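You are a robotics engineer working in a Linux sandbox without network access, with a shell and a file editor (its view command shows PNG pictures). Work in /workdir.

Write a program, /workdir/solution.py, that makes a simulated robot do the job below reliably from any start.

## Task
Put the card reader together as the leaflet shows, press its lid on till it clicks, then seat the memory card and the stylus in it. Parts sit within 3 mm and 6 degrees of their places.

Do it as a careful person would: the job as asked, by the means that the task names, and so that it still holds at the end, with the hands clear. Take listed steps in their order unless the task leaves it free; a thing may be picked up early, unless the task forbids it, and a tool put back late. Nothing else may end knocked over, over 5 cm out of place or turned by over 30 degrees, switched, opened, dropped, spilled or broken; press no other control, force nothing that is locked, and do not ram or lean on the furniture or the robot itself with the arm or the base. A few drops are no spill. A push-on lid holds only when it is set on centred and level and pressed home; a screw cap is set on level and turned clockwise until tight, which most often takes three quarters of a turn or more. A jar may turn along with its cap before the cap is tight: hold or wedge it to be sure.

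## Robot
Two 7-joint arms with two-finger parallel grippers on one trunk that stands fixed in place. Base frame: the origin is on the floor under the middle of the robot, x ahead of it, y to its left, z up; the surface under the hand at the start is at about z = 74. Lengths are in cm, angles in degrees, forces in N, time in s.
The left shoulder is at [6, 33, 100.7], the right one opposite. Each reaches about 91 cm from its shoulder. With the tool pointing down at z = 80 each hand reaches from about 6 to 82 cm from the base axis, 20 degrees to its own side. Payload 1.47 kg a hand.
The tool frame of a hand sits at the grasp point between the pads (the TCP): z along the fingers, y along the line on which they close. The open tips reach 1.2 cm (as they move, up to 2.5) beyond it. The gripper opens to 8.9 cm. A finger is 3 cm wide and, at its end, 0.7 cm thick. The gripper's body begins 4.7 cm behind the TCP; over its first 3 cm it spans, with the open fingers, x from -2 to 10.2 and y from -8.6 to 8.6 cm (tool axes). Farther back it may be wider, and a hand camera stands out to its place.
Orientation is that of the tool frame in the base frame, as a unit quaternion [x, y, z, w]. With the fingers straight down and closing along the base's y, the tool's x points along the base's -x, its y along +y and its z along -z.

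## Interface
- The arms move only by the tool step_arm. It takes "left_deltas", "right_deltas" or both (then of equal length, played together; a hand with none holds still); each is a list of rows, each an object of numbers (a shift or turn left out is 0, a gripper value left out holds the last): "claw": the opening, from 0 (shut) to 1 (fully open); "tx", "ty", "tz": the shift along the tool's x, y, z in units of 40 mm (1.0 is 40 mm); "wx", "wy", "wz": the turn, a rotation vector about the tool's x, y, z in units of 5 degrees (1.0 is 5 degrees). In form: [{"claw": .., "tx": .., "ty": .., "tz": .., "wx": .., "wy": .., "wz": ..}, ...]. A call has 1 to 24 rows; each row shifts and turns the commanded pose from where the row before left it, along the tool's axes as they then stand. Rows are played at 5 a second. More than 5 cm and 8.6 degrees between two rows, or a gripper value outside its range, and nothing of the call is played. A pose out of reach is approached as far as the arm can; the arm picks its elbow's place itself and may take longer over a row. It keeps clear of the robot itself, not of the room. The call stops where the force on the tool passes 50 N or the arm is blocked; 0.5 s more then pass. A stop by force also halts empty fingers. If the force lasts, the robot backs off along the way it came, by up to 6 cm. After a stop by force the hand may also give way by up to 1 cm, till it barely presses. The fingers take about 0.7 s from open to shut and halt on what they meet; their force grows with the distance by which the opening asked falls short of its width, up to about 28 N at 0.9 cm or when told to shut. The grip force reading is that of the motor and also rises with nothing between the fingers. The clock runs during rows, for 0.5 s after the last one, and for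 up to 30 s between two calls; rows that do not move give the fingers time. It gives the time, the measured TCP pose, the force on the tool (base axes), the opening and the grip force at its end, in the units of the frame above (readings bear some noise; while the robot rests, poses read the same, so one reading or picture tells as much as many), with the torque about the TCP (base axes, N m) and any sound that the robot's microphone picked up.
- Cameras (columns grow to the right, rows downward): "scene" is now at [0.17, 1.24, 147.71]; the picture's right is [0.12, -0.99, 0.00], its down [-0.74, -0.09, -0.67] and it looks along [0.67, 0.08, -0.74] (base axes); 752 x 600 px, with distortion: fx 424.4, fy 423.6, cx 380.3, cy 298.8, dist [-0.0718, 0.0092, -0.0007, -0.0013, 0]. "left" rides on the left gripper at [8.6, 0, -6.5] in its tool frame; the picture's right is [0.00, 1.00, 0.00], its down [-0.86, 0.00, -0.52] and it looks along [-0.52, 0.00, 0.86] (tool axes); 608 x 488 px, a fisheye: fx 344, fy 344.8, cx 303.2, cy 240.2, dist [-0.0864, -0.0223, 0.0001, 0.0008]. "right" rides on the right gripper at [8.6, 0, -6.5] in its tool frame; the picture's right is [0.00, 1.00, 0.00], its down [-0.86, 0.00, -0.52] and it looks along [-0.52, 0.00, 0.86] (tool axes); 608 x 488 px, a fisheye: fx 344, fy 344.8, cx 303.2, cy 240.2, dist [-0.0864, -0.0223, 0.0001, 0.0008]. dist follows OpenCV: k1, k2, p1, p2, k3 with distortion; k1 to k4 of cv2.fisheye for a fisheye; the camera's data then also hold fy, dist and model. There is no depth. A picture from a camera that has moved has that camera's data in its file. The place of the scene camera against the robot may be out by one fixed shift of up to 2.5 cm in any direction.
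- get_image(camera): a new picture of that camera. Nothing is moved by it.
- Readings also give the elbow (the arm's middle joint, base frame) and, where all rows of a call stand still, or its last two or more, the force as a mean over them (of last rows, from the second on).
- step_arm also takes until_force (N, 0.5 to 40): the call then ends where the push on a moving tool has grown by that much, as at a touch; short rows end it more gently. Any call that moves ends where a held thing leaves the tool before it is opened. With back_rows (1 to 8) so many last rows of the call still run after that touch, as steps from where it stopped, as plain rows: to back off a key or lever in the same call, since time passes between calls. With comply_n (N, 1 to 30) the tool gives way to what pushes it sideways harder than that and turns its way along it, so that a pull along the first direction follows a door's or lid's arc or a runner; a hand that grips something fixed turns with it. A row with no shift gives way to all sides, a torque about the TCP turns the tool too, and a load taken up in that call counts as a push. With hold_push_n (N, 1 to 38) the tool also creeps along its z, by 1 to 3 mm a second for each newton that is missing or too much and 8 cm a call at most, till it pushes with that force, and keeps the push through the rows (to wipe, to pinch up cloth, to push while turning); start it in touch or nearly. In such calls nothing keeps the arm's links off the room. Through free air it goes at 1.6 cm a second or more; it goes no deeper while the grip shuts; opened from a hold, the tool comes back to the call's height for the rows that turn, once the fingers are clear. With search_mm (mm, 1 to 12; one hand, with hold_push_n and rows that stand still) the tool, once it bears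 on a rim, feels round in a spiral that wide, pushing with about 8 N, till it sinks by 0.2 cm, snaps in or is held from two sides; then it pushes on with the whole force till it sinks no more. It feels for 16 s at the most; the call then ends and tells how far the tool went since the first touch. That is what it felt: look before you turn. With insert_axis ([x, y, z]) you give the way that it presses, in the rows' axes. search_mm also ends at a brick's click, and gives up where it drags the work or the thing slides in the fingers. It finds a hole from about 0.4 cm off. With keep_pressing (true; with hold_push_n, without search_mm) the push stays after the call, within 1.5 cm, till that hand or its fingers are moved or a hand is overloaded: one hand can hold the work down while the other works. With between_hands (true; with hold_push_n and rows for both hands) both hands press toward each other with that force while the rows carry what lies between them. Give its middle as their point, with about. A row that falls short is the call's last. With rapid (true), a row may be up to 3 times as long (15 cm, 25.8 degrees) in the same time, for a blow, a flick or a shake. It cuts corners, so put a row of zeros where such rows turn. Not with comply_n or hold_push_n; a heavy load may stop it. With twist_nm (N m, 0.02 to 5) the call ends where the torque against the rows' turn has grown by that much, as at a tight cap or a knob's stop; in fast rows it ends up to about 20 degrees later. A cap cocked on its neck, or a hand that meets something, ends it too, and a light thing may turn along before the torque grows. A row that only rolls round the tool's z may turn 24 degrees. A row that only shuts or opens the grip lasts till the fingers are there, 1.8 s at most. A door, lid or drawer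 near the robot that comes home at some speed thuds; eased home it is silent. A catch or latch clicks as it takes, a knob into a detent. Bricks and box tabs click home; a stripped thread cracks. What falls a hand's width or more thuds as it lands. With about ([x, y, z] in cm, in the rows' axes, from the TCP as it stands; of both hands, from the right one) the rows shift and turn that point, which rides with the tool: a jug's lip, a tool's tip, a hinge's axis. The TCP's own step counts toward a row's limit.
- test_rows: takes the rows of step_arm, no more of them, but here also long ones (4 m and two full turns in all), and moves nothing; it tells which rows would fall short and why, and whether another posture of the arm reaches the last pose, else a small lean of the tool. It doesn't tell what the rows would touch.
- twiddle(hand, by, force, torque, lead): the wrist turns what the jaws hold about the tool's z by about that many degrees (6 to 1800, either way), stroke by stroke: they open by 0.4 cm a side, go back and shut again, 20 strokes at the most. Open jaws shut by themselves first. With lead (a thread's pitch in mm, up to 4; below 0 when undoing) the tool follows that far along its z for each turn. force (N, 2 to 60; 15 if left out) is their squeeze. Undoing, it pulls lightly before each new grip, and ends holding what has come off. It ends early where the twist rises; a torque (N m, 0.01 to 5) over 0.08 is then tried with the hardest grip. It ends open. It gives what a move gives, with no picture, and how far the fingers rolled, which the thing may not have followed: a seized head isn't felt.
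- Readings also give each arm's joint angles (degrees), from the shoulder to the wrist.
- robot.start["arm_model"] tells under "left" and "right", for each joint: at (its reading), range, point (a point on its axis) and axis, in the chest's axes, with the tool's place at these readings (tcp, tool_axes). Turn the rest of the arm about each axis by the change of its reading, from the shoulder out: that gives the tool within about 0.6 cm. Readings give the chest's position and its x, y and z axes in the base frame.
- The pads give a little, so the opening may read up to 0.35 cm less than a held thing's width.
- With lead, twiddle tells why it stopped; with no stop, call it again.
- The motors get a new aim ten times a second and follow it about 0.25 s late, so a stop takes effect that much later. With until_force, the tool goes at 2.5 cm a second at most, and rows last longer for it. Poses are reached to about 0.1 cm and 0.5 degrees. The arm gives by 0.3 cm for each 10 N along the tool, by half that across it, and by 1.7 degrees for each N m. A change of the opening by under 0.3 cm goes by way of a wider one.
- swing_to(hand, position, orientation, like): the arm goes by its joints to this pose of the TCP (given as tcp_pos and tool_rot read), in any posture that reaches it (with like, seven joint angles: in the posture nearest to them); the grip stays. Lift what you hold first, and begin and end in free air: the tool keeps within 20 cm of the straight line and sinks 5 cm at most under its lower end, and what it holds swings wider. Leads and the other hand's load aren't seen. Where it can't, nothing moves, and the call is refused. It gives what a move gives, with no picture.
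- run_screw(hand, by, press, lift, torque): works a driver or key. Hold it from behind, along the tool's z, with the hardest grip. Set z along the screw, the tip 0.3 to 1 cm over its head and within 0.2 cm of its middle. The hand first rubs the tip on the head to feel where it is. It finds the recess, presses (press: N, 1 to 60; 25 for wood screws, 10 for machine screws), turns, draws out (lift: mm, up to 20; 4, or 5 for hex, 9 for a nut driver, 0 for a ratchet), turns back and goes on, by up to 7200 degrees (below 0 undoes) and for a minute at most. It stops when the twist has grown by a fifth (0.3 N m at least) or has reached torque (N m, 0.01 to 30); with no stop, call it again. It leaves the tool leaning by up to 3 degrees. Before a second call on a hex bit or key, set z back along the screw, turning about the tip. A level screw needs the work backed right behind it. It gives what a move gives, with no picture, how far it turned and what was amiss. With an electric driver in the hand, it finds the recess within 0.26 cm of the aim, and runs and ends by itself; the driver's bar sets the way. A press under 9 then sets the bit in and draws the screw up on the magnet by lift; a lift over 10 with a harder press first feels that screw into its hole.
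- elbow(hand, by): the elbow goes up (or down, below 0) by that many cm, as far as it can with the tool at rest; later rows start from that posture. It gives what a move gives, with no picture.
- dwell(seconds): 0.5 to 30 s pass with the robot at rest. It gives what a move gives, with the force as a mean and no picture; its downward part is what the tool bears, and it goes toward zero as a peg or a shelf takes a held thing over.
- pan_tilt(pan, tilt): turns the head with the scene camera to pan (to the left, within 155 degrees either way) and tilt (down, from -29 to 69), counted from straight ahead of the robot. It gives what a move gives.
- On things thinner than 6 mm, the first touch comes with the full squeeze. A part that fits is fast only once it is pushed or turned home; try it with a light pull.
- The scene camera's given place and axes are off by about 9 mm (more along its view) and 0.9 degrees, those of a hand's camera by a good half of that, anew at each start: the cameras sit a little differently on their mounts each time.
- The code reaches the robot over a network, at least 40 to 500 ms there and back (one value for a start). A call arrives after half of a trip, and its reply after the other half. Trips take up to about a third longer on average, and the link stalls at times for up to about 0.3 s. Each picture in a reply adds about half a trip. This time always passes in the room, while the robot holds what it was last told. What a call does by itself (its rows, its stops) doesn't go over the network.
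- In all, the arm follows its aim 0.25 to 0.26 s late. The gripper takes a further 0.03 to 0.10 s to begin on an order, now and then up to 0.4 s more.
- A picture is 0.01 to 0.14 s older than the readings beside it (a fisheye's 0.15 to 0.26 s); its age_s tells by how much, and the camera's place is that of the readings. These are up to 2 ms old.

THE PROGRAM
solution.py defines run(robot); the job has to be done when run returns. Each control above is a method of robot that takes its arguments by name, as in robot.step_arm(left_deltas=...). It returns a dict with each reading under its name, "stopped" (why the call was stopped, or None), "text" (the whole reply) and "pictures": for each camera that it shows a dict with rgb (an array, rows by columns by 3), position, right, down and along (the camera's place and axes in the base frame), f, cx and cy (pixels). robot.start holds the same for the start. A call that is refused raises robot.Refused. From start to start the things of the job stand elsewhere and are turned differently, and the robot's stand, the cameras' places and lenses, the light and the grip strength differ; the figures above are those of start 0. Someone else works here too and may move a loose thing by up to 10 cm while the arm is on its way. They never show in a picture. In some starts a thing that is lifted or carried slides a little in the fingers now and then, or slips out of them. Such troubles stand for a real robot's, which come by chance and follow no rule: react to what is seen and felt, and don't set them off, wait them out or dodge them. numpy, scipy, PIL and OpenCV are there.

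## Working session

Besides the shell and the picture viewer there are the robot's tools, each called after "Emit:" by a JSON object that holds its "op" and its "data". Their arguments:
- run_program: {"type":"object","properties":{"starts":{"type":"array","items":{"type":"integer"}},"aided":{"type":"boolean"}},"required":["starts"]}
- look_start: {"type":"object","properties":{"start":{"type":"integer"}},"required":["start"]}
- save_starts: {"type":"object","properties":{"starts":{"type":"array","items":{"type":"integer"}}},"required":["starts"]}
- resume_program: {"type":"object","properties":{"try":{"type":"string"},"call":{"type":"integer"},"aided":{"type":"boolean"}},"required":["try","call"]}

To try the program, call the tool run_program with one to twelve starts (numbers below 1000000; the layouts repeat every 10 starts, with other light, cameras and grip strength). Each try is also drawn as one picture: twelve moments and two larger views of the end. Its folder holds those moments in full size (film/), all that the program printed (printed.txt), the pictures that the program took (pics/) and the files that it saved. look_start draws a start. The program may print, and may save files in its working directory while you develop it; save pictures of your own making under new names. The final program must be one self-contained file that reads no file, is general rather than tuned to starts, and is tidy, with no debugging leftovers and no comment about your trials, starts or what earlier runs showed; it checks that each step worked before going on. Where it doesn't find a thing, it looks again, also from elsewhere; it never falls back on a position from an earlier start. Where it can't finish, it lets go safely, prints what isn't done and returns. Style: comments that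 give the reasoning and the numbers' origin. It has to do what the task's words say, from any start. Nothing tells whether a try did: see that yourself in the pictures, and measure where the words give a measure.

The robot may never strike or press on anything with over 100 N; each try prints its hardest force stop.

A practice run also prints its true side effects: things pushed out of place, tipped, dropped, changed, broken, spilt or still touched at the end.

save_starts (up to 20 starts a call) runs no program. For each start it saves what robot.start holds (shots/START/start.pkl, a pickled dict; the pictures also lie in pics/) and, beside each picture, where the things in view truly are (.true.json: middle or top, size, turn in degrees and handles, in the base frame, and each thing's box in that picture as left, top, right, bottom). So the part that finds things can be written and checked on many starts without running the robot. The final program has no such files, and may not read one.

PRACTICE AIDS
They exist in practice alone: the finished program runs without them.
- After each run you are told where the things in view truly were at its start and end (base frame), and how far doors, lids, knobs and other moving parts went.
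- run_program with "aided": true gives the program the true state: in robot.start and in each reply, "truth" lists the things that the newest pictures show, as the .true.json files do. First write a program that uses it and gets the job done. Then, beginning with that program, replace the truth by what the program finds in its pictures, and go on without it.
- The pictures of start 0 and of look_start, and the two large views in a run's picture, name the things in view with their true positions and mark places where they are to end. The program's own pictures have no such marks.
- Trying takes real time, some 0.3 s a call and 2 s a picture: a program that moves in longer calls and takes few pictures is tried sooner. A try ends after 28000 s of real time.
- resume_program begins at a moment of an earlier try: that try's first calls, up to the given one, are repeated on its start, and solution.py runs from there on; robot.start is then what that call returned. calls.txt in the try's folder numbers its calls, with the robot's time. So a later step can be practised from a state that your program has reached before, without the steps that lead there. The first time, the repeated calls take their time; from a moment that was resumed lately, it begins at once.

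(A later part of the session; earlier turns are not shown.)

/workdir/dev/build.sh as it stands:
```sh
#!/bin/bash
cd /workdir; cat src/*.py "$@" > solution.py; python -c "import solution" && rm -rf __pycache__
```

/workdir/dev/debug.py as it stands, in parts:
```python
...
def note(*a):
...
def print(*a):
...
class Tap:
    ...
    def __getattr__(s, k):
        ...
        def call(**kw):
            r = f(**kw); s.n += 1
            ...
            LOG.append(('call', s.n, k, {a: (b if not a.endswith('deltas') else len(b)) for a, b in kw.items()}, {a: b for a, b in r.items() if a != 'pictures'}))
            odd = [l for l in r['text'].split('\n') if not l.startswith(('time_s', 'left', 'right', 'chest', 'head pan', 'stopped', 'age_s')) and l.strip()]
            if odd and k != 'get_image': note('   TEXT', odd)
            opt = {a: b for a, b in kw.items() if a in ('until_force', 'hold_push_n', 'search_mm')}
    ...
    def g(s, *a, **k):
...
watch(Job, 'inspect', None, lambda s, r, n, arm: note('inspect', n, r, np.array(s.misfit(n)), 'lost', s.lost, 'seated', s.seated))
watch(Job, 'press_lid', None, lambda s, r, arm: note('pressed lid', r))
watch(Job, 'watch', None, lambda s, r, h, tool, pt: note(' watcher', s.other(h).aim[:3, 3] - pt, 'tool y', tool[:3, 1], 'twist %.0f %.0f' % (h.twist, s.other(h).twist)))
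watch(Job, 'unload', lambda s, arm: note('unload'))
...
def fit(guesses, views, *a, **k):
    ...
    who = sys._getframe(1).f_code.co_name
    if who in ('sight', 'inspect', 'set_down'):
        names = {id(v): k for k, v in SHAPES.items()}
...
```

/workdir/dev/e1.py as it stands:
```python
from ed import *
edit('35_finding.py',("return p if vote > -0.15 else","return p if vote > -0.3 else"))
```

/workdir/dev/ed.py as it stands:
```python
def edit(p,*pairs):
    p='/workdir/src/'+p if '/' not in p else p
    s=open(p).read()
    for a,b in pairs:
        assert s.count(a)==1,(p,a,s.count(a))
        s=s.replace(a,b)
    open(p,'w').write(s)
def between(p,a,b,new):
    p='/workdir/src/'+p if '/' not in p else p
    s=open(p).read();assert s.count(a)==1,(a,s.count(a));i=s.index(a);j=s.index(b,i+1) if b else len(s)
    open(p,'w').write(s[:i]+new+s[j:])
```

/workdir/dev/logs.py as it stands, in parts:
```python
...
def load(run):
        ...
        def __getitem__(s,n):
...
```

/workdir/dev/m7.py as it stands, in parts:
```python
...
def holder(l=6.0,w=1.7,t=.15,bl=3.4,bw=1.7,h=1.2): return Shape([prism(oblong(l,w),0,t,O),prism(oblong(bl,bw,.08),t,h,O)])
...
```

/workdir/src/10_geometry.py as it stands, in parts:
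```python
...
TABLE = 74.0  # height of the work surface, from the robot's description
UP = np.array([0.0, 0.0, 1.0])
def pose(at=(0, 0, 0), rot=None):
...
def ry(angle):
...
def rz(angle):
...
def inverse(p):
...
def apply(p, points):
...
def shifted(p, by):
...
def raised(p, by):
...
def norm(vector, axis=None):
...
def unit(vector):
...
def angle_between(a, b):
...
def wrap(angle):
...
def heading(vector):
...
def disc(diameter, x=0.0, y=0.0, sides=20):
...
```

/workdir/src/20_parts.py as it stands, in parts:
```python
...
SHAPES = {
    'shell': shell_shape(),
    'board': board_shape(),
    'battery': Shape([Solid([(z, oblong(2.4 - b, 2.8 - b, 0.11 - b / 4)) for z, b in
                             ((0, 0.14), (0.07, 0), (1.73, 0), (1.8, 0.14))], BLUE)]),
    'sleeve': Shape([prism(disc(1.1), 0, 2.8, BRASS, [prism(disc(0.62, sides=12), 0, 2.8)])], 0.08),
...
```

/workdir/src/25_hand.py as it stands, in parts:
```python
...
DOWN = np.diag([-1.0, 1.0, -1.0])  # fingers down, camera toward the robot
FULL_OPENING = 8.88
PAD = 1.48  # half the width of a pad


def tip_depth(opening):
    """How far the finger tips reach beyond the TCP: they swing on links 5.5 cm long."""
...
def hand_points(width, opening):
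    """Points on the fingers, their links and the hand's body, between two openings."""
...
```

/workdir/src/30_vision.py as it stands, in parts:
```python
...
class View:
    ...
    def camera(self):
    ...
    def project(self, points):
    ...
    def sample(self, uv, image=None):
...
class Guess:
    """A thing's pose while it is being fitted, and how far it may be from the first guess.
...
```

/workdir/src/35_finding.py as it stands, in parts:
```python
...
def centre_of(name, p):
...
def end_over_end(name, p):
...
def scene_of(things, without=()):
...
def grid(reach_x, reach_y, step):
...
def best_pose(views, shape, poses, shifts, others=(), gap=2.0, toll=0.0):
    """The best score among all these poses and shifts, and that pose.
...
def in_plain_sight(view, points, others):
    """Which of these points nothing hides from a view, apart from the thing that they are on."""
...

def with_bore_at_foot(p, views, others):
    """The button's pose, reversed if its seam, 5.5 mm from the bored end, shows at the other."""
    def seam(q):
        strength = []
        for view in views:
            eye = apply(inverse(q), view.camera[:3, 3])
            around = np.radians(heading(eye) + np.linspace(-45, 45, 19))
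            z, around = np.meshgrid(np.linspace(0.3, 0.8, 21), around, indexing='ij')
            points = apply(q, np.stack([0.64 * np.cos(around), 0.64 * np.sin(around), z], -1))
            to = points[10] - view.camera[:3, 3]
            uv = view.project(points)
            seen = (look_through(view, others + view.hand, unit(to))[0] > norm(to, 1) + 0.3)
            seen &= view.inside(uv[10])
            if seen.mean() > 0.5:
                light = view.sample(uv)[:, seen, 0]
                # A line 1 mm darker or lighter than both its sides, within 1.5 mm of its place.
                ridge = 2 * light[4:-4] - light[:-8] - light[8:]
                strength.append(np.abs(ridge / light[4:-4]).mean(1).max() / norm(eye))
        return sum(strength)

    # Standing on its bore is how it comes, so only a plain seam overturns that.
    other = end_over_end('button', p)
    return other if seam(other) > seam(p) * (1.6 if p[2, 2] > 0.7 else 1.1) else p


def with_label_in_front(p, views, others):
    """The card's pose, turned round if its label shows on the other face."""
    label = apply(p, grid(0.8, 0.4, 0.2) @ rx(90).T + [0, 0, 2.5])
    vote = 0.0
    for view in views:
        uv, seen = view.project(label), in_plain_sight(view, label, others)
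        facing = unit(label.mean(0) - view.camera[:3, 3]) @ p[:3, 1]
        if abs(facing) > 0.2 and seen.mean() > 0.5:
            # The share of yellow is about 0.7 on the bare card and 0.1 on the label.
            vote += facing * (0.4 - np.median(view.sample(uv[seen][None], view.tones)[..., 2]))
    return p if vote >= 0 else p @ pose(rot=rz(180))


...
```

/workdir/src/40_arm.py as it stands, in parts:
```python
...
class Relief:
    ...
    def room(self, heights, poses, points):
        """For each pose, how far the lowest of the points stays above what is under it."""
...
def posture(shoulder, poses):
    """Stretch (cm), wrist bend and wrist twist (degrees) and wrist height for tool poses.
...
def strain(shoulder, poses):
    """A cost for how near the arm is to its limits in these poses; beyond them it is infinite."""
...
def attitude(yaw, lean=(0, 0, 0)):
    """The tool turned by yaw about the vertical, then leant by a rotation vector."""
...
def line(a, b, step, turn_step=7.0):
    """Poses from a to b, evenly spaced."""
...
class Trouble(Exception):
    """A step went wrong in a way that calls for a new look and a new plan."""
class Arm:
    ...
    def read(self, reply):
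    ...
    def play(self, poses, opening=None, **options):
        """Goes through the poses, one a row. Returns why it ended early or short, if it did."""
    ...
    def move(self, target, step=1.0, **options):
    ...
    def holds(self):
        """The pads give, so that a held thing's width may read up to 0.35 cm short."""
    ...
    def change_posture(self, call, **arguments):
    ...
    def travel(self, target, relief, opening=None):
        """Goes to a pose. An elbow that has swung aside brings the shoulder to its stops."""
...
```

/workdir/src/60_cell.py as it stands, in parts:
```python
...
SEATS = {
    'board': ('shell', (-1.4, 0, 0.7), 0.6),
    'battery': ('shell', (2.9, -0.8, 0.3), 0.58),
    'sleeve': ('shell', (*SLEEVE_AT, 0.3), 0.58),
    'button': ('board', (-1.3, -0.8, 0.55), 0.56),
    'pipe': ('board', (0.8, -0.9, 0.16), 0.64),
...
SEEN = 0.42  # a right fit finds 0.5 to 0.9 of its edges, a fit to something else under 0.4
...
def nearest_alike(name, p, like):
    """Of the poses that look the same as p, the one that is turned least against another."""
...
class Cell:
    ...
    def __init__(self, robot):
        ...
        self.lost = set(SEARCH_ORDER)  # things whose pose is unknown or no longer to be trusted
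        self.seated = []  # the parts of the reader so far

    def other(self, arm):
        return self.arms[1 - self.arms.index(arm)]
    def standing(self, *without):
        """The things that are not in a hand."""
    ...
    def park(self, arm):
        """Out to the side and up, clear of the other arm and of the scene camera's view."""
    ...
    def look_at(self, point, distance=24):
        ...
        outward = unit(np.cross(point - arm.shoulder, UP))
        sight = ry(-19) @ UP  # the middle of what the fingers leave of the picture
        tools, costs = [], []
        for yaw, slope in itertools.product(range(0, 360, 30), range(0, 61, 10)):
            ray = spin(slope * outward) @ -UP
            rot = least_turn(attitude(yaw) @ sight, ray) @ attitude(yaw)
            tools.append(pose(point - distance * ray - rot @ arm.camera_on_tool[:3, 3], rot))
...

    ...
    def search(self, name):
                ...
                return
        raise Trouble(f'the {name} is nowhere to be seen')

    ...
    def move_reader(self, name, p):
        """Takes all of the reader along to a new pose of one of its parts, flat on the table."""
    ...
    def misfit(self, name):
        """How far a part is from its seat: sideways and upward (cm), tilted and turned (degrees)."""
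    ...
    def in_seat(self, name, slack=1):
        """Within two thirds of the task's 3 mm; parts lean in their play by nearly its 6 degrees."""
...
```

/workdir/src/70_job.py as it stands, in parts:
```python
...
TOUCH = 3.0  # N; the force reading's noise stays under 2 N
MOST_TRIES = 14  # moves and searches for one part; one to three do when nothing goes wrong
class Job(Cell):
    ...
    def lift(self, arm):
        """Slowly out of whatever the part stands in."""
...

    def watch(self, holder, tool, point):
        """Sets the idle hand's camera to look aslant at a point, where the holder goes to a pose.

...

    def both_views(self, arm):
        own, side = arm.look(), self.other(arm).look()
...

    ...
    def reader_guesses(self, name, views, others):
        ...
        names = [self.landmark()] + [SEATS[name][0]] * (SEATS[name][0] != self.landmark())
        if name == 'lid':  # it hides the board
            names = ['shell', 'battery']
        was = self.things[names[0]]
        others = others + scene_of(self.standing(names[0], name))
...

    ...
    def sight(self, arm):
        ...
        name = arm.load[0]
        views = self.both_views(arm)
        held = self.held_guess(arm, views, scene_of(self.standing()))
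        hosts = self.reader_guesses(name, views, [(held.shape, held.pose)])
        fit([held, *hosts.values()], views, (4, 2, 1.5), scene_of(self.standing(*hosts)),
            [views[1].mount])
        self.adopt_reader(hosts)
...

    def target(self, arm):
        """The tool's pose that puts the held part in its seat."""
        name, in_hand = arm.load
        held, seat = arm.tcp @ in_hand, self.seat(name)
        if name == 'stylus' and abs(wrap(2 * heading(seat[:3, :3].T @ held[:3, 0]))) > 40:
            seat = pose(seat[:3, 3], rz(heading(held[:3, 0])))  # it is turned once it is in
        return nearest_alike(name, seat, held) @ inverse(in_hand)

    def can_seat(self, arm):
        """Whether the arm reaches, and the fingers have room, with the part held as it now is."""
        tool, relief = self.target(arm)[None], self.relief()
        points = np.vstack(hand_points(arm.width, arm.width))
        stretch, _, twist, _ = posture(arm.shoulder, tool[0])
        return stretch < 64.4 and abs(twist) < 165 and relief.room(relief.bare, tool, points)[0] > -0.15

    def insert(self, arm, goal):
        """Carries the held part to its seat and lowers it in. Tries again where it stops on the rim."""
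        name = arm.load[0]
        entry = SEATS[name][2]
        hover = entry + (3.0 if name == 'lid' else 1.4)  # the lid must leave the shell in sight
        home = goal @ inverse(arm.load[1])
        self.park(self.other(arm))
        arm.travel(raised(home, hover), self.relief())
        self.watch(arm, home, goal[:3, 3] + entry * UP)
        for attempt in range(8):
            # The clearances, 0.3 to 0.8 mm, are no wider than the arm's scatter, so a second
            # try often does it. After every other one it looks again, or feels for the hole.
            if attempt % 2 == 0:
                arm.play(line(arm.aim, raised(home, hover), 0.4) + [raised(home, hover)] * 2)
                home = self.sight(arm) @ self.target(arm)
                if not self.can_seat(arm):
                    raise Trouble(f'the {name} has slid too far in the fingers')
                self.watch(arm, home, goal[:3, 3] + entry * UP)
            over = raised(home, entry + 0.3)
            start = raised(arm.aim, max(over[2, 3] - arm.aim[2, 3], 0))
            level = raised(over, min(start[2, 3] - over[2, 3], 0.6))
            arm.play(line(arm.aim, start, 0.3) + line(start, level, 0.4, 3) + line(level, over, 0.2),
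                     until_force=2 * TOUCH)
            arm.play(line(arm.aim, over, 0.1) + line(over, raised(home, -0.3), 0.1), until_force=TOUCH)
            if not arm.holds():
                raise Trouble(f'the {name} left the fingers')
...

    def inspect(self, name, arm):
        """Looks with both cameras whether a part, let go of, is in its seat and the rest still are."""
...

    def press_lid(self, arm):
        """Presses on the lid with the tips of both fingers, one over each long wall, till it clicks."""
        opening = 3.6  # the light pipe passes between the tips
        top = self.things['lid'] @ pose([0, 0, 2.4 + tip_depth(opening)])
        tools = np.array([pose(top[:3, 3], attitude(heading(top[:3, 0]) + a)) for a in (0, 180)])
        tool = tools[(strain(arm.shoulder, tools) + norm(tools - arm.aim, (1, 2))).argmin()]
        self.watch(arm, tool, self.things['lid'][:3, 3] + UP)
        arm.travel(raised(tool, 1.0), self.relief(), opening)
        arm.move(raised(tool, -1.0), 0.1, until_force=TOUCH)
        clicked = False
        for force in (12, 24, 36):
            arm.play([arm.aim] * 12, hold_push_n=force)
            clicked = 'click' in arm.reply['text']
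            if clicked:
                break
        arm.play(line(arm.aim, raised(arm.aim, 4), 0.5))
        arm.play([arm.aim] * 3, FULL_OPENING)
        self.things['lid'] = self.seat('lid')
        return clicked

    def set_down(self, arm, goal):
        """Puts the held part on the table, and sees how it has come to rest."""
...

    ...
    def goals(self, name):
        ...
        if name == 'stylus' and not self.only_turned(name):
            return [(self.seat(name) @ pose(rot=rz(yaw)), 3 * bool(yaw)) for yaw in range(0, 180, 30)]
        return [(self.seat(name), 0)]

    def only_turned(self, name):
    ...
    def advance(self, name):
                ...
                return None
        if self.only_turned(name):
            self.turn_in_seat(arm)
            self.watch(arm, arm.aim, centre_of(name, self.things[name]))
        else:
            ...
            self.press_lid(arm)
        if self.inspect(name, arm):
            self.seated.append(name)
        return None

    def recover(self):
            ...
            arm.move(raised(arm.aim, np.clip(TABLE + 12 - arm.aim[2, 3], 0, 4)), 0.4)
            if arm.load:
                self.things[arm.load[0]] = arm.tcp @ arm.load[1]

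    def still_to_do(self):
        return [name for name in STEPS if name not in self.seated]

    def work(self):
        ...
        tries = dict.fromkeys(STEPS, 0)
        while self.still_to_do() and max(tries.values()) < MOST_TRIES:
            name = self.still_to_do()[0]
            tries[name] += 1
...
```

```bash
cd /workdir/dev; python - <<'E'
from ed import *
between('70_job.py','    def watch(','    def both_views(','''    def watch(self, holder, tool, *points):
        """Sets the idle hand's camera to look aslant at points, clear of the holder's way to a pose.

        The holder's own camera can't tell how a part slides or pivots between the pads;
        this one can, if it looks partly along the line on which they close.
        """
        arm, relief = self.other(holder), self.relief()
        own, middle = arm.points(FULL_OPENING), np.mean(points, 0)
        body = holder.points(min(holder.width + 4, FULL_OPENING))
        ends = (holder.aim, tool, raised(holder.aim, 3), raised(tool, 4))
        busy = np.vstack([apply(p, body) for p in ends + (between(*ends[2:], 0.5),)])
        tree = KDTree(busy)
        screens = [KDTree(busy[norm(busy - point, 1) > 6]) for point in points]
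        options = []
        for bearing, distance in itertools.product(range(30, 166, 15), (24, 28, 33)):
            rot = rz(bearing * arm.sign + 180) @ ry(-32) @ DOWN
            eye, _, along = (pose(rot=rot) @ arm.camera_on_tool)[:3, [3, 1, 2]].T
            place = pose(middle - distance * along - eye, rot)
            place = raised(place, max(1.5 - relief.room(relief.wide, place[None], own)[0], 0))
            hidden = [screen.query(np.linspace(point, place[:3, 3] + eye, 18)[3:])[0].min() < 2
                      for point, screen in zip(points, screens)]
            cost = (strain(arm.shoulder, place) + (distance - 24) / 5 + abs(bearing - 100) / 100
                    + 6 * max(0.65 - abs(along @ tool[:3, 1]), 0) + 3 * np.mean(hidden)
                    - (norm(place[:3, 3] - arm.aim[:3, 3]) < 1.5))
            # The points lie up to 3 cm apart, so 4 cm between them leave about 3 cm of air.
            if tree.query(apply(place, own))[0].min() > 4 and np.isfinite(cost):
                options.append((cost, place))
        if not options:
            raise Trouble('the other hand has no place to look on from')
        place = min(options, key=lambda option: option[0])[1]
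        if norm(place[:3, 3] - arm.aim[:3, 3]) > 1.5:
            if norm(arm.aim[:3, 3] - middle) < 28:  # not straight past the holder
                self.park(arm)
            arm.travel(place, relief, FULL_OPENING)

''')
between('70_job.py','    def target(','    def inspect(','''    def target(self, arm):
        """The tool's pose that puts the held part in its seat."""
        name, in_hand = arm.load
        held, seat = arm.tcp @ in_hand, self.seat(name)
        if name == 'stylus' and abs(heading(seat[:3, :3].T @ held[:3, 0])) > 20:
            seat = pose(seat[:3, 3], rz(heading(held[:3, 0])))  # it is turned once it is in
        return nearest_alike(name, seat, held) @ inverse(in_hand)

    def can_seat(self, arm):
        """Whether the arm reaches, and the fingers have room, with the part held as it now is."""
        tool, relief = self.target(arm)[None], self.relief()
        points = np.vstack(hand_points(arm.width, arm.width))
        stretch, _, twist, _ = posture(arm.shoulder, tool[0])
        return stretch < 64.4 and abs(twist) < 165 and relief.room(relief.bare, tool, points)[0] > -0.15

    def beside(self, arm, home):
        """A pose like home, but low over the table next to the reader.

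        There the part shows against the plain table, and neither it nor the fingers hide
        the reader from the hand's camera.
        """
        name, in_hand = arm.load
        relief, reader = self.relief(), self.things['shell']
        part = apply(home @ in_hand, SHAPES[name].points[::7])
        shifts = np.vstack([grid(13, 13, 1.0) + (TABLE + height - part[:, 2].min()) * UP
                            for height in (1.5, 3, 5)])
        outside = np.abs(apply(inverse(reader), part + shifts[:, None])[..., :2]) - [4.8, 2.8]
        gap = norm(np.maximum(outside, 0), -1).min(1)
        places = np.array([shifted(home, shift) for shift in shifts])
        eyes = (places @ arm.camera_on_tool)[:, :3, 3]
        cost = strain(arm.shoulder, places) + 0.15 * norm(shifts, 1) + 0.5 * shifts[:, 2]
        for point in (reader[:3, 3], self.seat(name)[:3, 3]):
            cost += (np.degrees(np.arccos(unit(point - eyes) @ home[:3, :3] @ FREE_SIGHT)) / 28) ** 2
        cost += np.where(gap > 0.5, np.maximum(3 - gap, 0), 10)
        order = np.argsort(cost)[:500]
        clear = order[relief.room(relief.wide, places[order], arm.points()) > 1.0]
        return places[clear[0]] if len(clear) else raised(home, 4)

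    def insert(self, arm, goal):
        """Carries the held part to its seat and lowers it in. Tries again where it stops on the rim."""
        name = arm.load[0]
        entry, home = SEATS[name][2], goal @ inverse(arm.load[1])
        self.park(self.other(arm))
        stand_by = self.beside(arm, home)
        arm.travel(stand_by, self.relief())
        self.watch(arm, home, centre_of(name, stand_by @ arm.load[1]), goal[:3, 3] + entry * UP)
        # The clearances, 0.3 to 0.8 mm, are no wider than the arm's scatter, so a second try
        # often does it. From then on it feels for the hole, and every third time it looks again.
        for attempt in range(9):
            if attempt % 3 == 0:
                if attempt:
                    self.lift(arm)
                    arm.travel(stand_by, self.relief())
                home = self.sight(arm) @ self.target(arm)
                if not self.can_seat(arm):
                    raise Trouble(f'the {name} has slid too far in the fingers')
                arm.travel(raised(home, entry + 0.7), self.relief())
            over = raised(home, entry + 0.3)
            start = raised(arm.aim, max(over[2, 3] - arm.aim[2, 3], 0))
            arm.play(line(arm.aim, start, 0.3) + line(start, over, 0.2)
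                     + line(over, raised(home, -0.3), 0.1), until_force=TOUCH)
            if arm.holds() and arm.tcp[2, 3] - home[2, 3] > entry - 0.3 and attempt % 3 and attempt > 1:
                arm.play([arm.aim] * 3, hold_push_n=6, search_mm=3,
                         insert_axis=(arm.aim[:3, :3].T @ -UP).tolist())
            if not arm.holds():
                raise Trouble(f'the {name} left the fingers')
            if arm.tcp[2, 3] - home[2, 3] < entry - 0.3:
                break
        else:
            raise Trouble(f'the {name} does not go in')
        if arm.tcp[2, 3] - home[2, 3] > 0.1 and name != 'lid':
            arm.move(raised(arm.aim, home[2, 3] - arm.aim[2, 3] - 0.4), 0.1, until_force=8)

    def turn_in_seat(self, arm):
        """Turns the stylus in its sleeve, the way round that keeps the last joint off its stop."""
        name, in_hand = arm.load
        held = arm.tcp @ in_hand
        turn = wrap(heading(self.seat(name)[:3, 0]) - heading(held[:3, 0]))
        if abs(arm.twist + turn) > 180:
            turn -= 360 * np.sign(turn)
        angles = np.linspace(0, turn, int(abs(turn) / 6) + 2)
        arm.play([pose(held[:3, 3], rz(a) @ held[:3, :3]) @ inverse(in_hand) for a in np.r_[angles, turn]])

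''')
between('70_job.py','    def press_lid(','    def set_down(','''    def press_lid(self, arm):
        """Presses on the lid with the tips of both fingers, one over each long wall, till it clicks."""
        opening = 3.6  # the light pipe passes between the tips
        top = self.things['lid'] @ pose([0, 0, 2.4 + tip_depth(opening)])
        tools = np.array([pose(top[:3, 3], attitude(heading(top[:3, 0]) + a)) for a in (0, 180)])
        tool = tools[(strain(arm.shoulder, tools) + norm(tools - arm.aim, (1, 2))).argmin()]
        self.watch(arm, tool, self.things['lid'][:3, 3] + UP)
        arm.travel(raised(tool, 1.0), self.relief(), opening)
        arm.move(raised(tool, -1.0), 0.1, until_force=TOUCH)
        for force in (22, 36):  # the catches take between 10 and 20 N
            if not arm.clicks:
                arm.play([arm.aim] * 12, hold_push_n=force)
        # The fingers spread under the load, and a call ends where they spring back.
        for _ in range(3):
            if not arm.move(raised(tool, 4), 0.4):
                break
        arm.play([arm.aim] * 3, FULL_OPENING)
        self.things['lid'] = self.seat('lid')

''')
edit('70_job.py',
("for yaw in range(0, 180, 30)]","for yaw in range(0, 360, 30)]"),
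("""        if self.only_turned(name):
            self.turn_in_seat(arm)
""","""        arm.clicks = 0
        if self.only_turned(name):
            self.turn_in_seat(arm)
"""),
("""        if self.inspect(name, arm):
            self.seated.append(name)
""","""        # Short of its catches the lid stands 1 to 2 mm high.
        if self.inspect(name, arm) and (name != 'lid' or arm.clicks or self.misfit(name)[1] < 0.05):
            self.seated.append(name)
"""),
("""        if name == 'lid':  # it hides the board
            names = ['shell', 'battery']
""",""),
("""        views = self.both_views(arm)
        hosts = self.reader_guesses(name, views, [(SHAPES[name], self.things[name])])
""","""        views = self.both_views(arm)
        if name == 'lid':
            return self.inspect_lid(views)
        hosts = self.reader_guesses(name, views, [(SHAPES[name], self.things[name])])
"""),
("""    def press_lid(""","""    def inspect_lid(self, views):
        \"\"\"The lid hides all the rest; if it is level and low, it lies round the shell's rim.\"\"\"
        seat, others = self.seat('lid'), scene_of(self.standing('lid', *self.seated))
        start = best_pose(views, SHAPES['lid'], [seat], grid(0.8, 0.8, 0.08), others, 1.5, 0.05)[1]
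        lid = Guess(SHAPES['lid'], start, [0.3, 0.3, 0.3, 4, 4, 4])
        fit([lid], views, (6, 4, 2, 1.5), others, [views[1].mount])
        if lid.agreement < SEEN:
            self.lost.add('lid')
        elif lid.pose[2, 3] < seat[2, 3] + 0.3:
            self.move_reader('lid', lid.pose)
        self.things['lid'] = lid.pose
        return 'lid' not in self.lost and self.in_seat('lid')

    def press_lid("""),
("""            if arm.load:
                self.things[arm.load[0]] = arm.tcp @ arm.load[1]
""","""            if arm.load:
                self.things[arm.load[0]] = arm.tcp @ arm.load[1]
            elif abs(arm.joints[0]) > 150:
                arm.change_posture(self.robot.elbow, by=30)
"""),
("""        while self.still_to_do() and max(tries.values()) < MOST_TRIES:
""","""        while self.still_to_do() and max(tries.values()) < MOST_TRIES and self.vain_searches < 2:
"""))
edit('60_cell.py',
("""        sight = ry(-19) @ UP  # the middle of what the fingers leave of the picture
""",""),
("attitude(yaw) @ sight, ray","attitude(yaw) @ FREE_SIGHT, ray"),
("""        self.seated = []  # the parts of the reader so far
""","""        self.seated = []  # the parts of the reader so far
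        self.vain_searches = 0
"""),
("""        raise Trouble(f'the {name} is nowhere""","""        self.vain_searches += 1
        raise Trouble(f'the {name} is nowhere"""))
edit('25_hand.py',("""PAD = 1.48  # half the width of a pad
""","""PAD = 1.48  # half the width of a pad
FREE_SIGHT = ry(-19) @ UP  # from the camera to the middle of what the fingers leave of its picture
"""))
between('35_finding.py','def with_bore_at_foot(','def with_label_in_front(','''def with_bore_at_foot(p, views, others):
    """The button's pose, reversed if its bore, or the seam 5.5 mm from that end, shows at the other."""
    def bore(q):
        darkness = []
        for view in views:
            middle, ring = (apply(q, np.c_[disc(d, sides=12), np.zeros(12)]) for d in (0.2, 0.8))
            facing = unit(view.camera[:3, 3] - q[:3, 3]) @ -q[:3, 2]
            if facing > 0.45 and in_plain_sight(view, ring, others).all():
                inner, outer = (view.sample(view.project(a)[None])[..., 0].mean() for a in (middle, ring))
                darkness.append(0.85 - inner / outer)  # a plain end is evenly lit within 10 %
        return np.mean(darkness) if darkness else 0.0

    def seam(q):
        strength = []
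        for view in views:
            eye = apply(inverse(q), view.camera[:3, 3])
            around = np.radians(heading(eye) + np.linspace(-45, 45, 19))
            z, around = np.meshgrid(np.linspace(0.3, 0.8, 21), around, indexing='ij')
            points = apply(q, np.stack([0.64 * np.cos(around), 0.64 * np.sin(around), z], -1))
            seen = in_plain_sight(view, points[10], others)
            if seen.mean() > 0.5:
                light = view.sample(view.project(points))[:, seen, 0]
                # A line 1 mm darker or lighter than both its sides, within 1.5 mm of its place.
                ridge = 2 * light[4:-4] - light[:-8] - light[8:]
                strength.append(np.abs(ridge / light[4:-4]).mean(1).max() / norm(eye))
        return sum(strength)

    other = end_over_end('button', p)
    vote = bore(other) - bore(p)
    if abs(vote) < 0.05 and abs(p[2, 2]) < 0.7:
        vote = seam(other) - 1.1 * seam(p)
    return other if vote > 0 else p


''')
edit('/workdir/dev/debug.py',("lambda s, r, h, tool, pt: note(","lambda s, r, h, tool, pt, *more: note("),
("note('pressed lid', r))","note('pressed lid', arm.clicks))\nwatch(Job, 'beside', None, lambda s, r, arm, home: note(' beside', (inverse(home) @ r)[:3, 3], 'cpu %.1f' % s.dt))"),
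("if not l.startswith(('time_s', 'left', 'right', 'chest', 'head pan', 'stopped', 'age_s')) and l.strip()]","if ('out of reach' in l or not l.startswith(('time_s', 'left', 'right', 'chest', 'head pan', 'stopped', 'age_s'))) and l.strip()]"),
("""            if odd and k""","""            if k in ('elbow', 'swing_to'): note('   ', k, kw['hand'], r[kw['hand'] + '_joint angles'])
            if odd and k"""),
("('sight', 'inspect', 'set_down')","('sight', 'inspect', 'inspect_lid', 'set_down')"))
E
cd /workdir; dev/build.sh dev/debug.py; cat > dev/t22.py <<'E'
from logs import *
# bore test on real pictures of a lying / standing button
for run in ('009_start6','010_start0','010_start3'):
    V,C=load(run)
    for n in sorted(V):
        e=dict.__getitem__(V,n)
        if isinstance(e,View) or e[3] or 'button' not in e[2] or n>260 or n<21: continue
        p=e[2]['button'];d=norm(e[1]['given'][:3,3]-p[:3,3])
        if d>19 or len(e)>5 and 'button' in e[5]: continue
        v=V[n];oth=scene_of(v.things,['button']);g=Guess(SHAPES['button'],p,[.3,.3,.1,5,5,10]);fit([g],[v],(5,3,2),oth)
        if g.agreement<.5: continue
        out=[]
        for q in (g.pose,end_over_end('button',g.pose)):
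            m,r=(apply(q,np.c_[disc(d_,sides=12),np.zeros(12)]) for d_ in (.2,.8));f=unit(v.camera[:3,3]-q[:3,3])@-q[:3,2]
            if f>.3 and in_plain_sight(v,r,oth).all(): out.append('f%.2f ratio %.2f'%(f,v.sample(v.project(m)[None])[...,0].mean()/v.sample(v.project(r)[None])[...,0].mean()))
            else: out.append('-')
        print(run,n,'d%.0f tilt%.0f'%(d,angle_between(g.pose[:3,2],UP)),out)
E
OMP_NUM_THREADS=1 python dev/t22.py
```

```text
009_start6 125 d18 tilt0 ['-', 'f0.78 ratio 1.02']
009_start6 127 d17 tilt1 ['-', 'f0.84 ratio 1.01']
009_start6 157 d18 tilt83 ['-', 'f0.56 ratio 1.00']
009_start6 159 d17 tilt83 ['-', 'f0.39 ratio 0.89']
009_start6 185 d16 tilt89 ['f0.44 ratio 0.92', '-']
009_start6 187 d15 tilt89 ['f0.46 ratio 0.94', '-']
009_start6 198 d16 tilt90 ['f0.39 ratio 0.95', '-']
009_start6 200 d18 tilt89 ['-', '-']
009_start6 202 d17 tilt90 ['-', '-']
009_start6 217 d15 tilt1 ['-', 'f0.46 ratio 1.05']
010_start0 37 d17 tilt0 ['-', 'f0.90 ratio 0.99']
010_start0 76 d17 tilt0 ['-', 'f0.79 ratio 1.01']
010_start0 128 d19 tilt0 ['-', 'f0.80 ratio 1.02']
010_start0 153 d17 tilt1 ['-', 'f0.79 ratio 1.01']
010_start0 170 d17 tilt1 ['-', 'f0.74 ratio 1.04']
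010_start0 222 d17 tilt2 ['-', 'f0.51 ratio 1.04']
010_start0 229 d15 tilt178 ['f0.42 ratio 1.08', '-']
010_start0 238 d16 tilt1 ['-', 'f0.73 ratio 1.02']
010_start0 254 d16 tilt0 ['-', 'f0.75 ratio 1.03']
010_start3 111 d15 tilt0 ['-', 'f0.69 ratio 1.04']
010_start3 127 d15 tilt1 ['-', 'f0.70 ratio 1.00']
010_start3 150 d18 tilt3 ['-', 'f0.65 ratio 1.02']
010_start3 179 d12 tilt1 ['-', 'f0.84 ratio 0.99']
```

```bash
cd /workdir; OMP_NUM_THREADS=1 python dev/z.py 009_start6 157,159,185,187,198,200,202,125 2.2 button none
```

```text
(no output)
```

View /tmp/a.png

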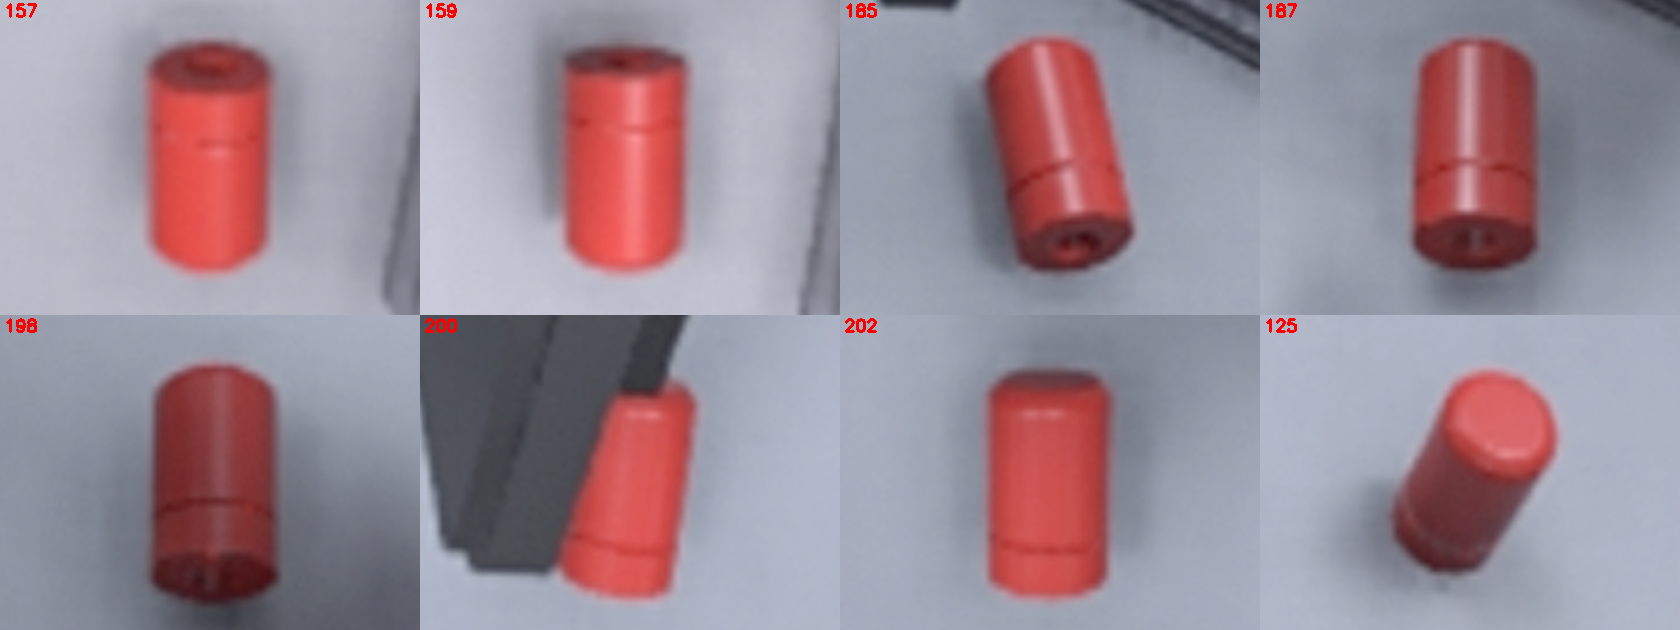

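```bash
cd /workdir/dev; python - <<'E'
from ed import *
between('35_finding.py','def with_bore_at_foot(','def with_label_in_front(','''def with_bore_at_foot(p, views, others):
    """The button's pose, reversed if its bore, or the seam 5.5 mm from that end, shows at the other."""
    def unevenness(q):
        end = apply(q, grid(0.27, 0.27, 0.045) + 2.2 * UP)
        light = [view.sample(view.project(end)[None])[..., 0] for view in views
                 if unit(view.camera[:3, 3] - q[:3, 3]) @ q[:3, 2] > 0.5
                 and in_plain_sight(view, end[::6], others).all()]
        return min((patch.std() / patch.mean() for patch in light), default=0)

    def seam(q):
        strength = []
        for view in views:
            eye = apply(inverse(q), view.camera[:3, 3])
            around = np.radians(heading(eye) + np.linspace(-45, 45, 19))
            z, around = np.meshgrid(np.linspace(0.3, 0.8, 21), around, indexing='ij')
            points = apply(q, np.stack([0.64 * np.cos(around), 0.64 * np.sin(around), z], -1))
            seen = in_plain_sight(view, points[10], others)
            if seen.mean() > 0.5:
                light = view.sample(view.project(points))[:, seen, 0]
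                # A line 1 mm darker or lighter than both its sides, within 1.5 mm of its place.
                ridge = 2 * light[4:-4] - light[:-8] - light[8:]
                strength.append(np.abs(ridge / light[4:-4]).mean(1).max() / norm(eye))
        return sum(strength)

    other = end_over_end('button', p)
    if abs(p[2, 2]) < 0.7:
        return other if seam(other) > 1.1 * seam(p) else p
    upright, upside_down = sorted((p, other), key=lambda q: -q[2, 2])
    # The plain end is even within 3 %; with the bore in it, it varies by about 10 %.
    return upside_down if unevenness(upright) > 0.065 else upright


''')
s=open('t22.py').read()
s=s.replace("out.append('f%.2f ratio %.2f'%(f,v.sample(v.project(m)[None])[...,0].mean()/v.sample(v.project(r)[None])[...,0].mean()))","L=v.sample(v.project(apply(q,grid(.27,.27,.045)))[None])[...,0];out.append('f%.2f uneven %.3f'%(f,L.std()/L.mean()))")
open('t22.py','w').write(s)
E
cd /workdir; OMP_NUM_THREADS=1 python dev/t22.py; dev/build.sh dev/debug.py
```

```text
009_start6 125 d18 tilt0 ['-', 'f0.78 uneven 0.006']
009_start6 127 d17 tilt1 ['-', 'f0.84 uneven 0.018']
009_start6 157 d18 tilt83 ['-', 'f0.56 uneven 0.107']
009_start6 159 d17 tilt83 ['-', 'f0.39 uneven 0.114']
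009_start6 185 d16 tilt89 ['f0.44 uneven 0.250', '-']
009_start6 187 d15 tilt89 ['f0.46 uneven 0.111', '-']
009_start6 198 d16 tilt90 ['f0.39 uneven 0.119', '-']
009_start6 200 d18 tilt89 ['-', '-']
009_start6 202 d17 tilt90 ['-', '-']
009_start6 217 d15 tilt1 ['-', 'f0.46 uneven 0.010']
010_start0 37 d17 tilt0 ['-', 'f0.90 uneven 0.004']
010_start0 76 d17 tilt0 ['-', 'f0.79 uneven 0.011']
010_start0 128 d19 tilt0 ['-', 'f0.80 uneven 0.009']
010_start0 153 d17 tilt1 ['-', 'f0.79 uneven 0.008']
010_start0 170 d17 tilt1 ['-', 'f0.74 uneven 0.030']
010_start0 222 d17 tilt2 ['-', 'f0.51 uneven 0.016']
010_start0 229 d15 tilt178 ['f0.42 uneven 0.043', '-']
010_start0 238 d16 tilt1 ['-', 'f0.73 uneven 0.005']
010_start0 254 d16 tilt0 ['-', 'f0.75 uneven 0.012']
010_start3 111 d15 tilt0 ['-', 'f0.69 uneven 0.024']
010_start3 127 d15 tilt1 ['-', 'f0.70 uneven 0.010']
010_start3 150 d18 tilt3 ['-', 'f0.65 uneven 0.005']
010_start3 179 d12 tilt1 ['-', 'f0.84 uneven 0.005']
```

Emit:
{"op": "run_program", "data": {"starts": [7,3,0], "aided": true}}

```text
start 7: the program ran to its end; ended at 822 s after 301 calls; force stops 0; side effects: none; picture: runs/011_start7/film.png
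truly, at the start (base frame, cm): reader shell middle [44.7, -11.9, 74.6], turned 78.0 degrees; circuit board middle [70.4, 5.5, 74.8], turned -146.0 degrees; battery pack middle [58.3, 6.6, 74.9], turned 120.0 degrees; brass sleeve middle [67.4, -4.6, 75.4], turned 93.0 degrees; red button middle [72.7, 11.3, 75.1], turned 18.0 degrees; light pipe middle [58.7, -6.4, 75.2], turned 32.0 degrees; memory card middle [72.0, -13.5, 76.0], turned -90.0 degrees; reader stylus tool middle [85.6, -24.5, 75.0], turned 28.0 degrees; reader lid middle [50.9, 16.5, 75.2], turned -72.0 degrees
truly, at the end (base frame, cm): reader shell middle [45.8, -0.3, 74.6], turned 0.0 degrees; brass sleeve middle [48.6, 1.2, 75.7], turned -23.0 degrees; red button middle [43.1, -1.1, 76.4], turned 120.0 degrees; light pipe middle [45.2, -1.2, 76.1], turned -24.0 degrees; memory card middle [44.1, 0.9, 76.6], turned 0.0 degrees; reader stylus tool middle [48.7, 1.3, 77.7], turned 0.0 degrees; reader lid middle [45.8, -0.3, 75.8], turned 0.0 degrees
shell: the fingers met something on their way to the shell
board: the board is not where it was
battery: the fingers missed the battery
The card reader is put together.
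calls 301 real 714 cpu 141

start 3: the program ran to its end; ended at 588 s after 242 calls; force stops 0; side effects: none; picture: runs/011_start3/film.png
truly, at the start (base frame, cm): reader shell middle [48.8, -14.1, 74.6], turned 12.0 degrees; circuit board middle [59.1, 26.1, 75.4], turned 32.0 degrees; battery pack middle [60.0, 14.1, 74.9], turned -91.0 degrees; brass sleeve middle [59.3, 18.9, 75.4], turned 140.0 degrees; red button middle [42.9, 5.6, 75.1], turned 164.0 degrees; light pipe middle [56.5, -1.5, 75.2], turned 48.0 degrees; memory card middle [67.0, 1.5, 76.0], turned -90.0 degrees; reader stylus tool middle [67.1, -5.4, 77.4], turned -13.0 degrees; reader lid middle [58.6, 6.5, 75.2], turned 174.0 degrees
truly, at the end (base frame, cm): reader shell middle [45.2, -8.0, 74.6], turned -1.0 degrees; red button middle [42.5, -8.7, 76.4], turned 70.0 degrees; memory card middle [43.6, -6.7, 76.6], turned -1.0 degrees; reader stylus tool middle [48.2, -6.5, 77.7], turned -1.0 degrees; reader lid middle [45.2, -8.0, 75.8], turned -1.0 degrees
shell: the shell lies differently from what was thought
The card reader is put together.
calls 242 real 585 cpu 127

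start 0: the program ran to its end; ended at 620 s after 255 calls; force stops 0; side effects: none; picture: runs/011_start0/film.png
truly, at the start (base frame, cm): reader shell middle [67.7, -1.1, 74.6], turned -98.0 degrees; circuit board middle [58.3, -1.9, 74.8], turned -156.0 degrees; battery pack middle [53.8, 14.2, 74.9], turned -7.0 degrees; brass sleeve middle [49.3, -4.8, 75.4], turned -64.0 degrees; red button middle [52.3, -0.2, 75.1], turned 164.0 degrees; light pipe middle [68.4, -18.6, 75.2], turned -106.0 degrees; memory card middle [72.0, -13.5, 76.0], turned -90.0 degrees; reader stylus tool middle [68.7, -2.4, 75.6], turned -13.0 degrees; reader lid middle [72.2, 12.4, 75.2], turned -98.0 degrees
truly, at the end (base frame, cm): reader shell middle [40.1, 3.8, 74.6], turned 1.0 degrees; brass sleeve middle [43.0, 5.3, 75.7], turned -160.0 degrees; red button middle [37.4, 2.9, 76.4], turned 38.0 degrees; light pipe middle [39.5, 2.9, 76.1], turned 157.0 degrees; memory card middle [38.4, 5.0, 76.6], turned 0.0 degrees; reader stylus tool middle [43.0, 5.3, 77.7], turned 1.0 degrees; reader lid middle [40.1, 3.8, 75.8], turned 1.0 degrees
The card reader is put together.
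calls 255 real 624 cpu 148
```

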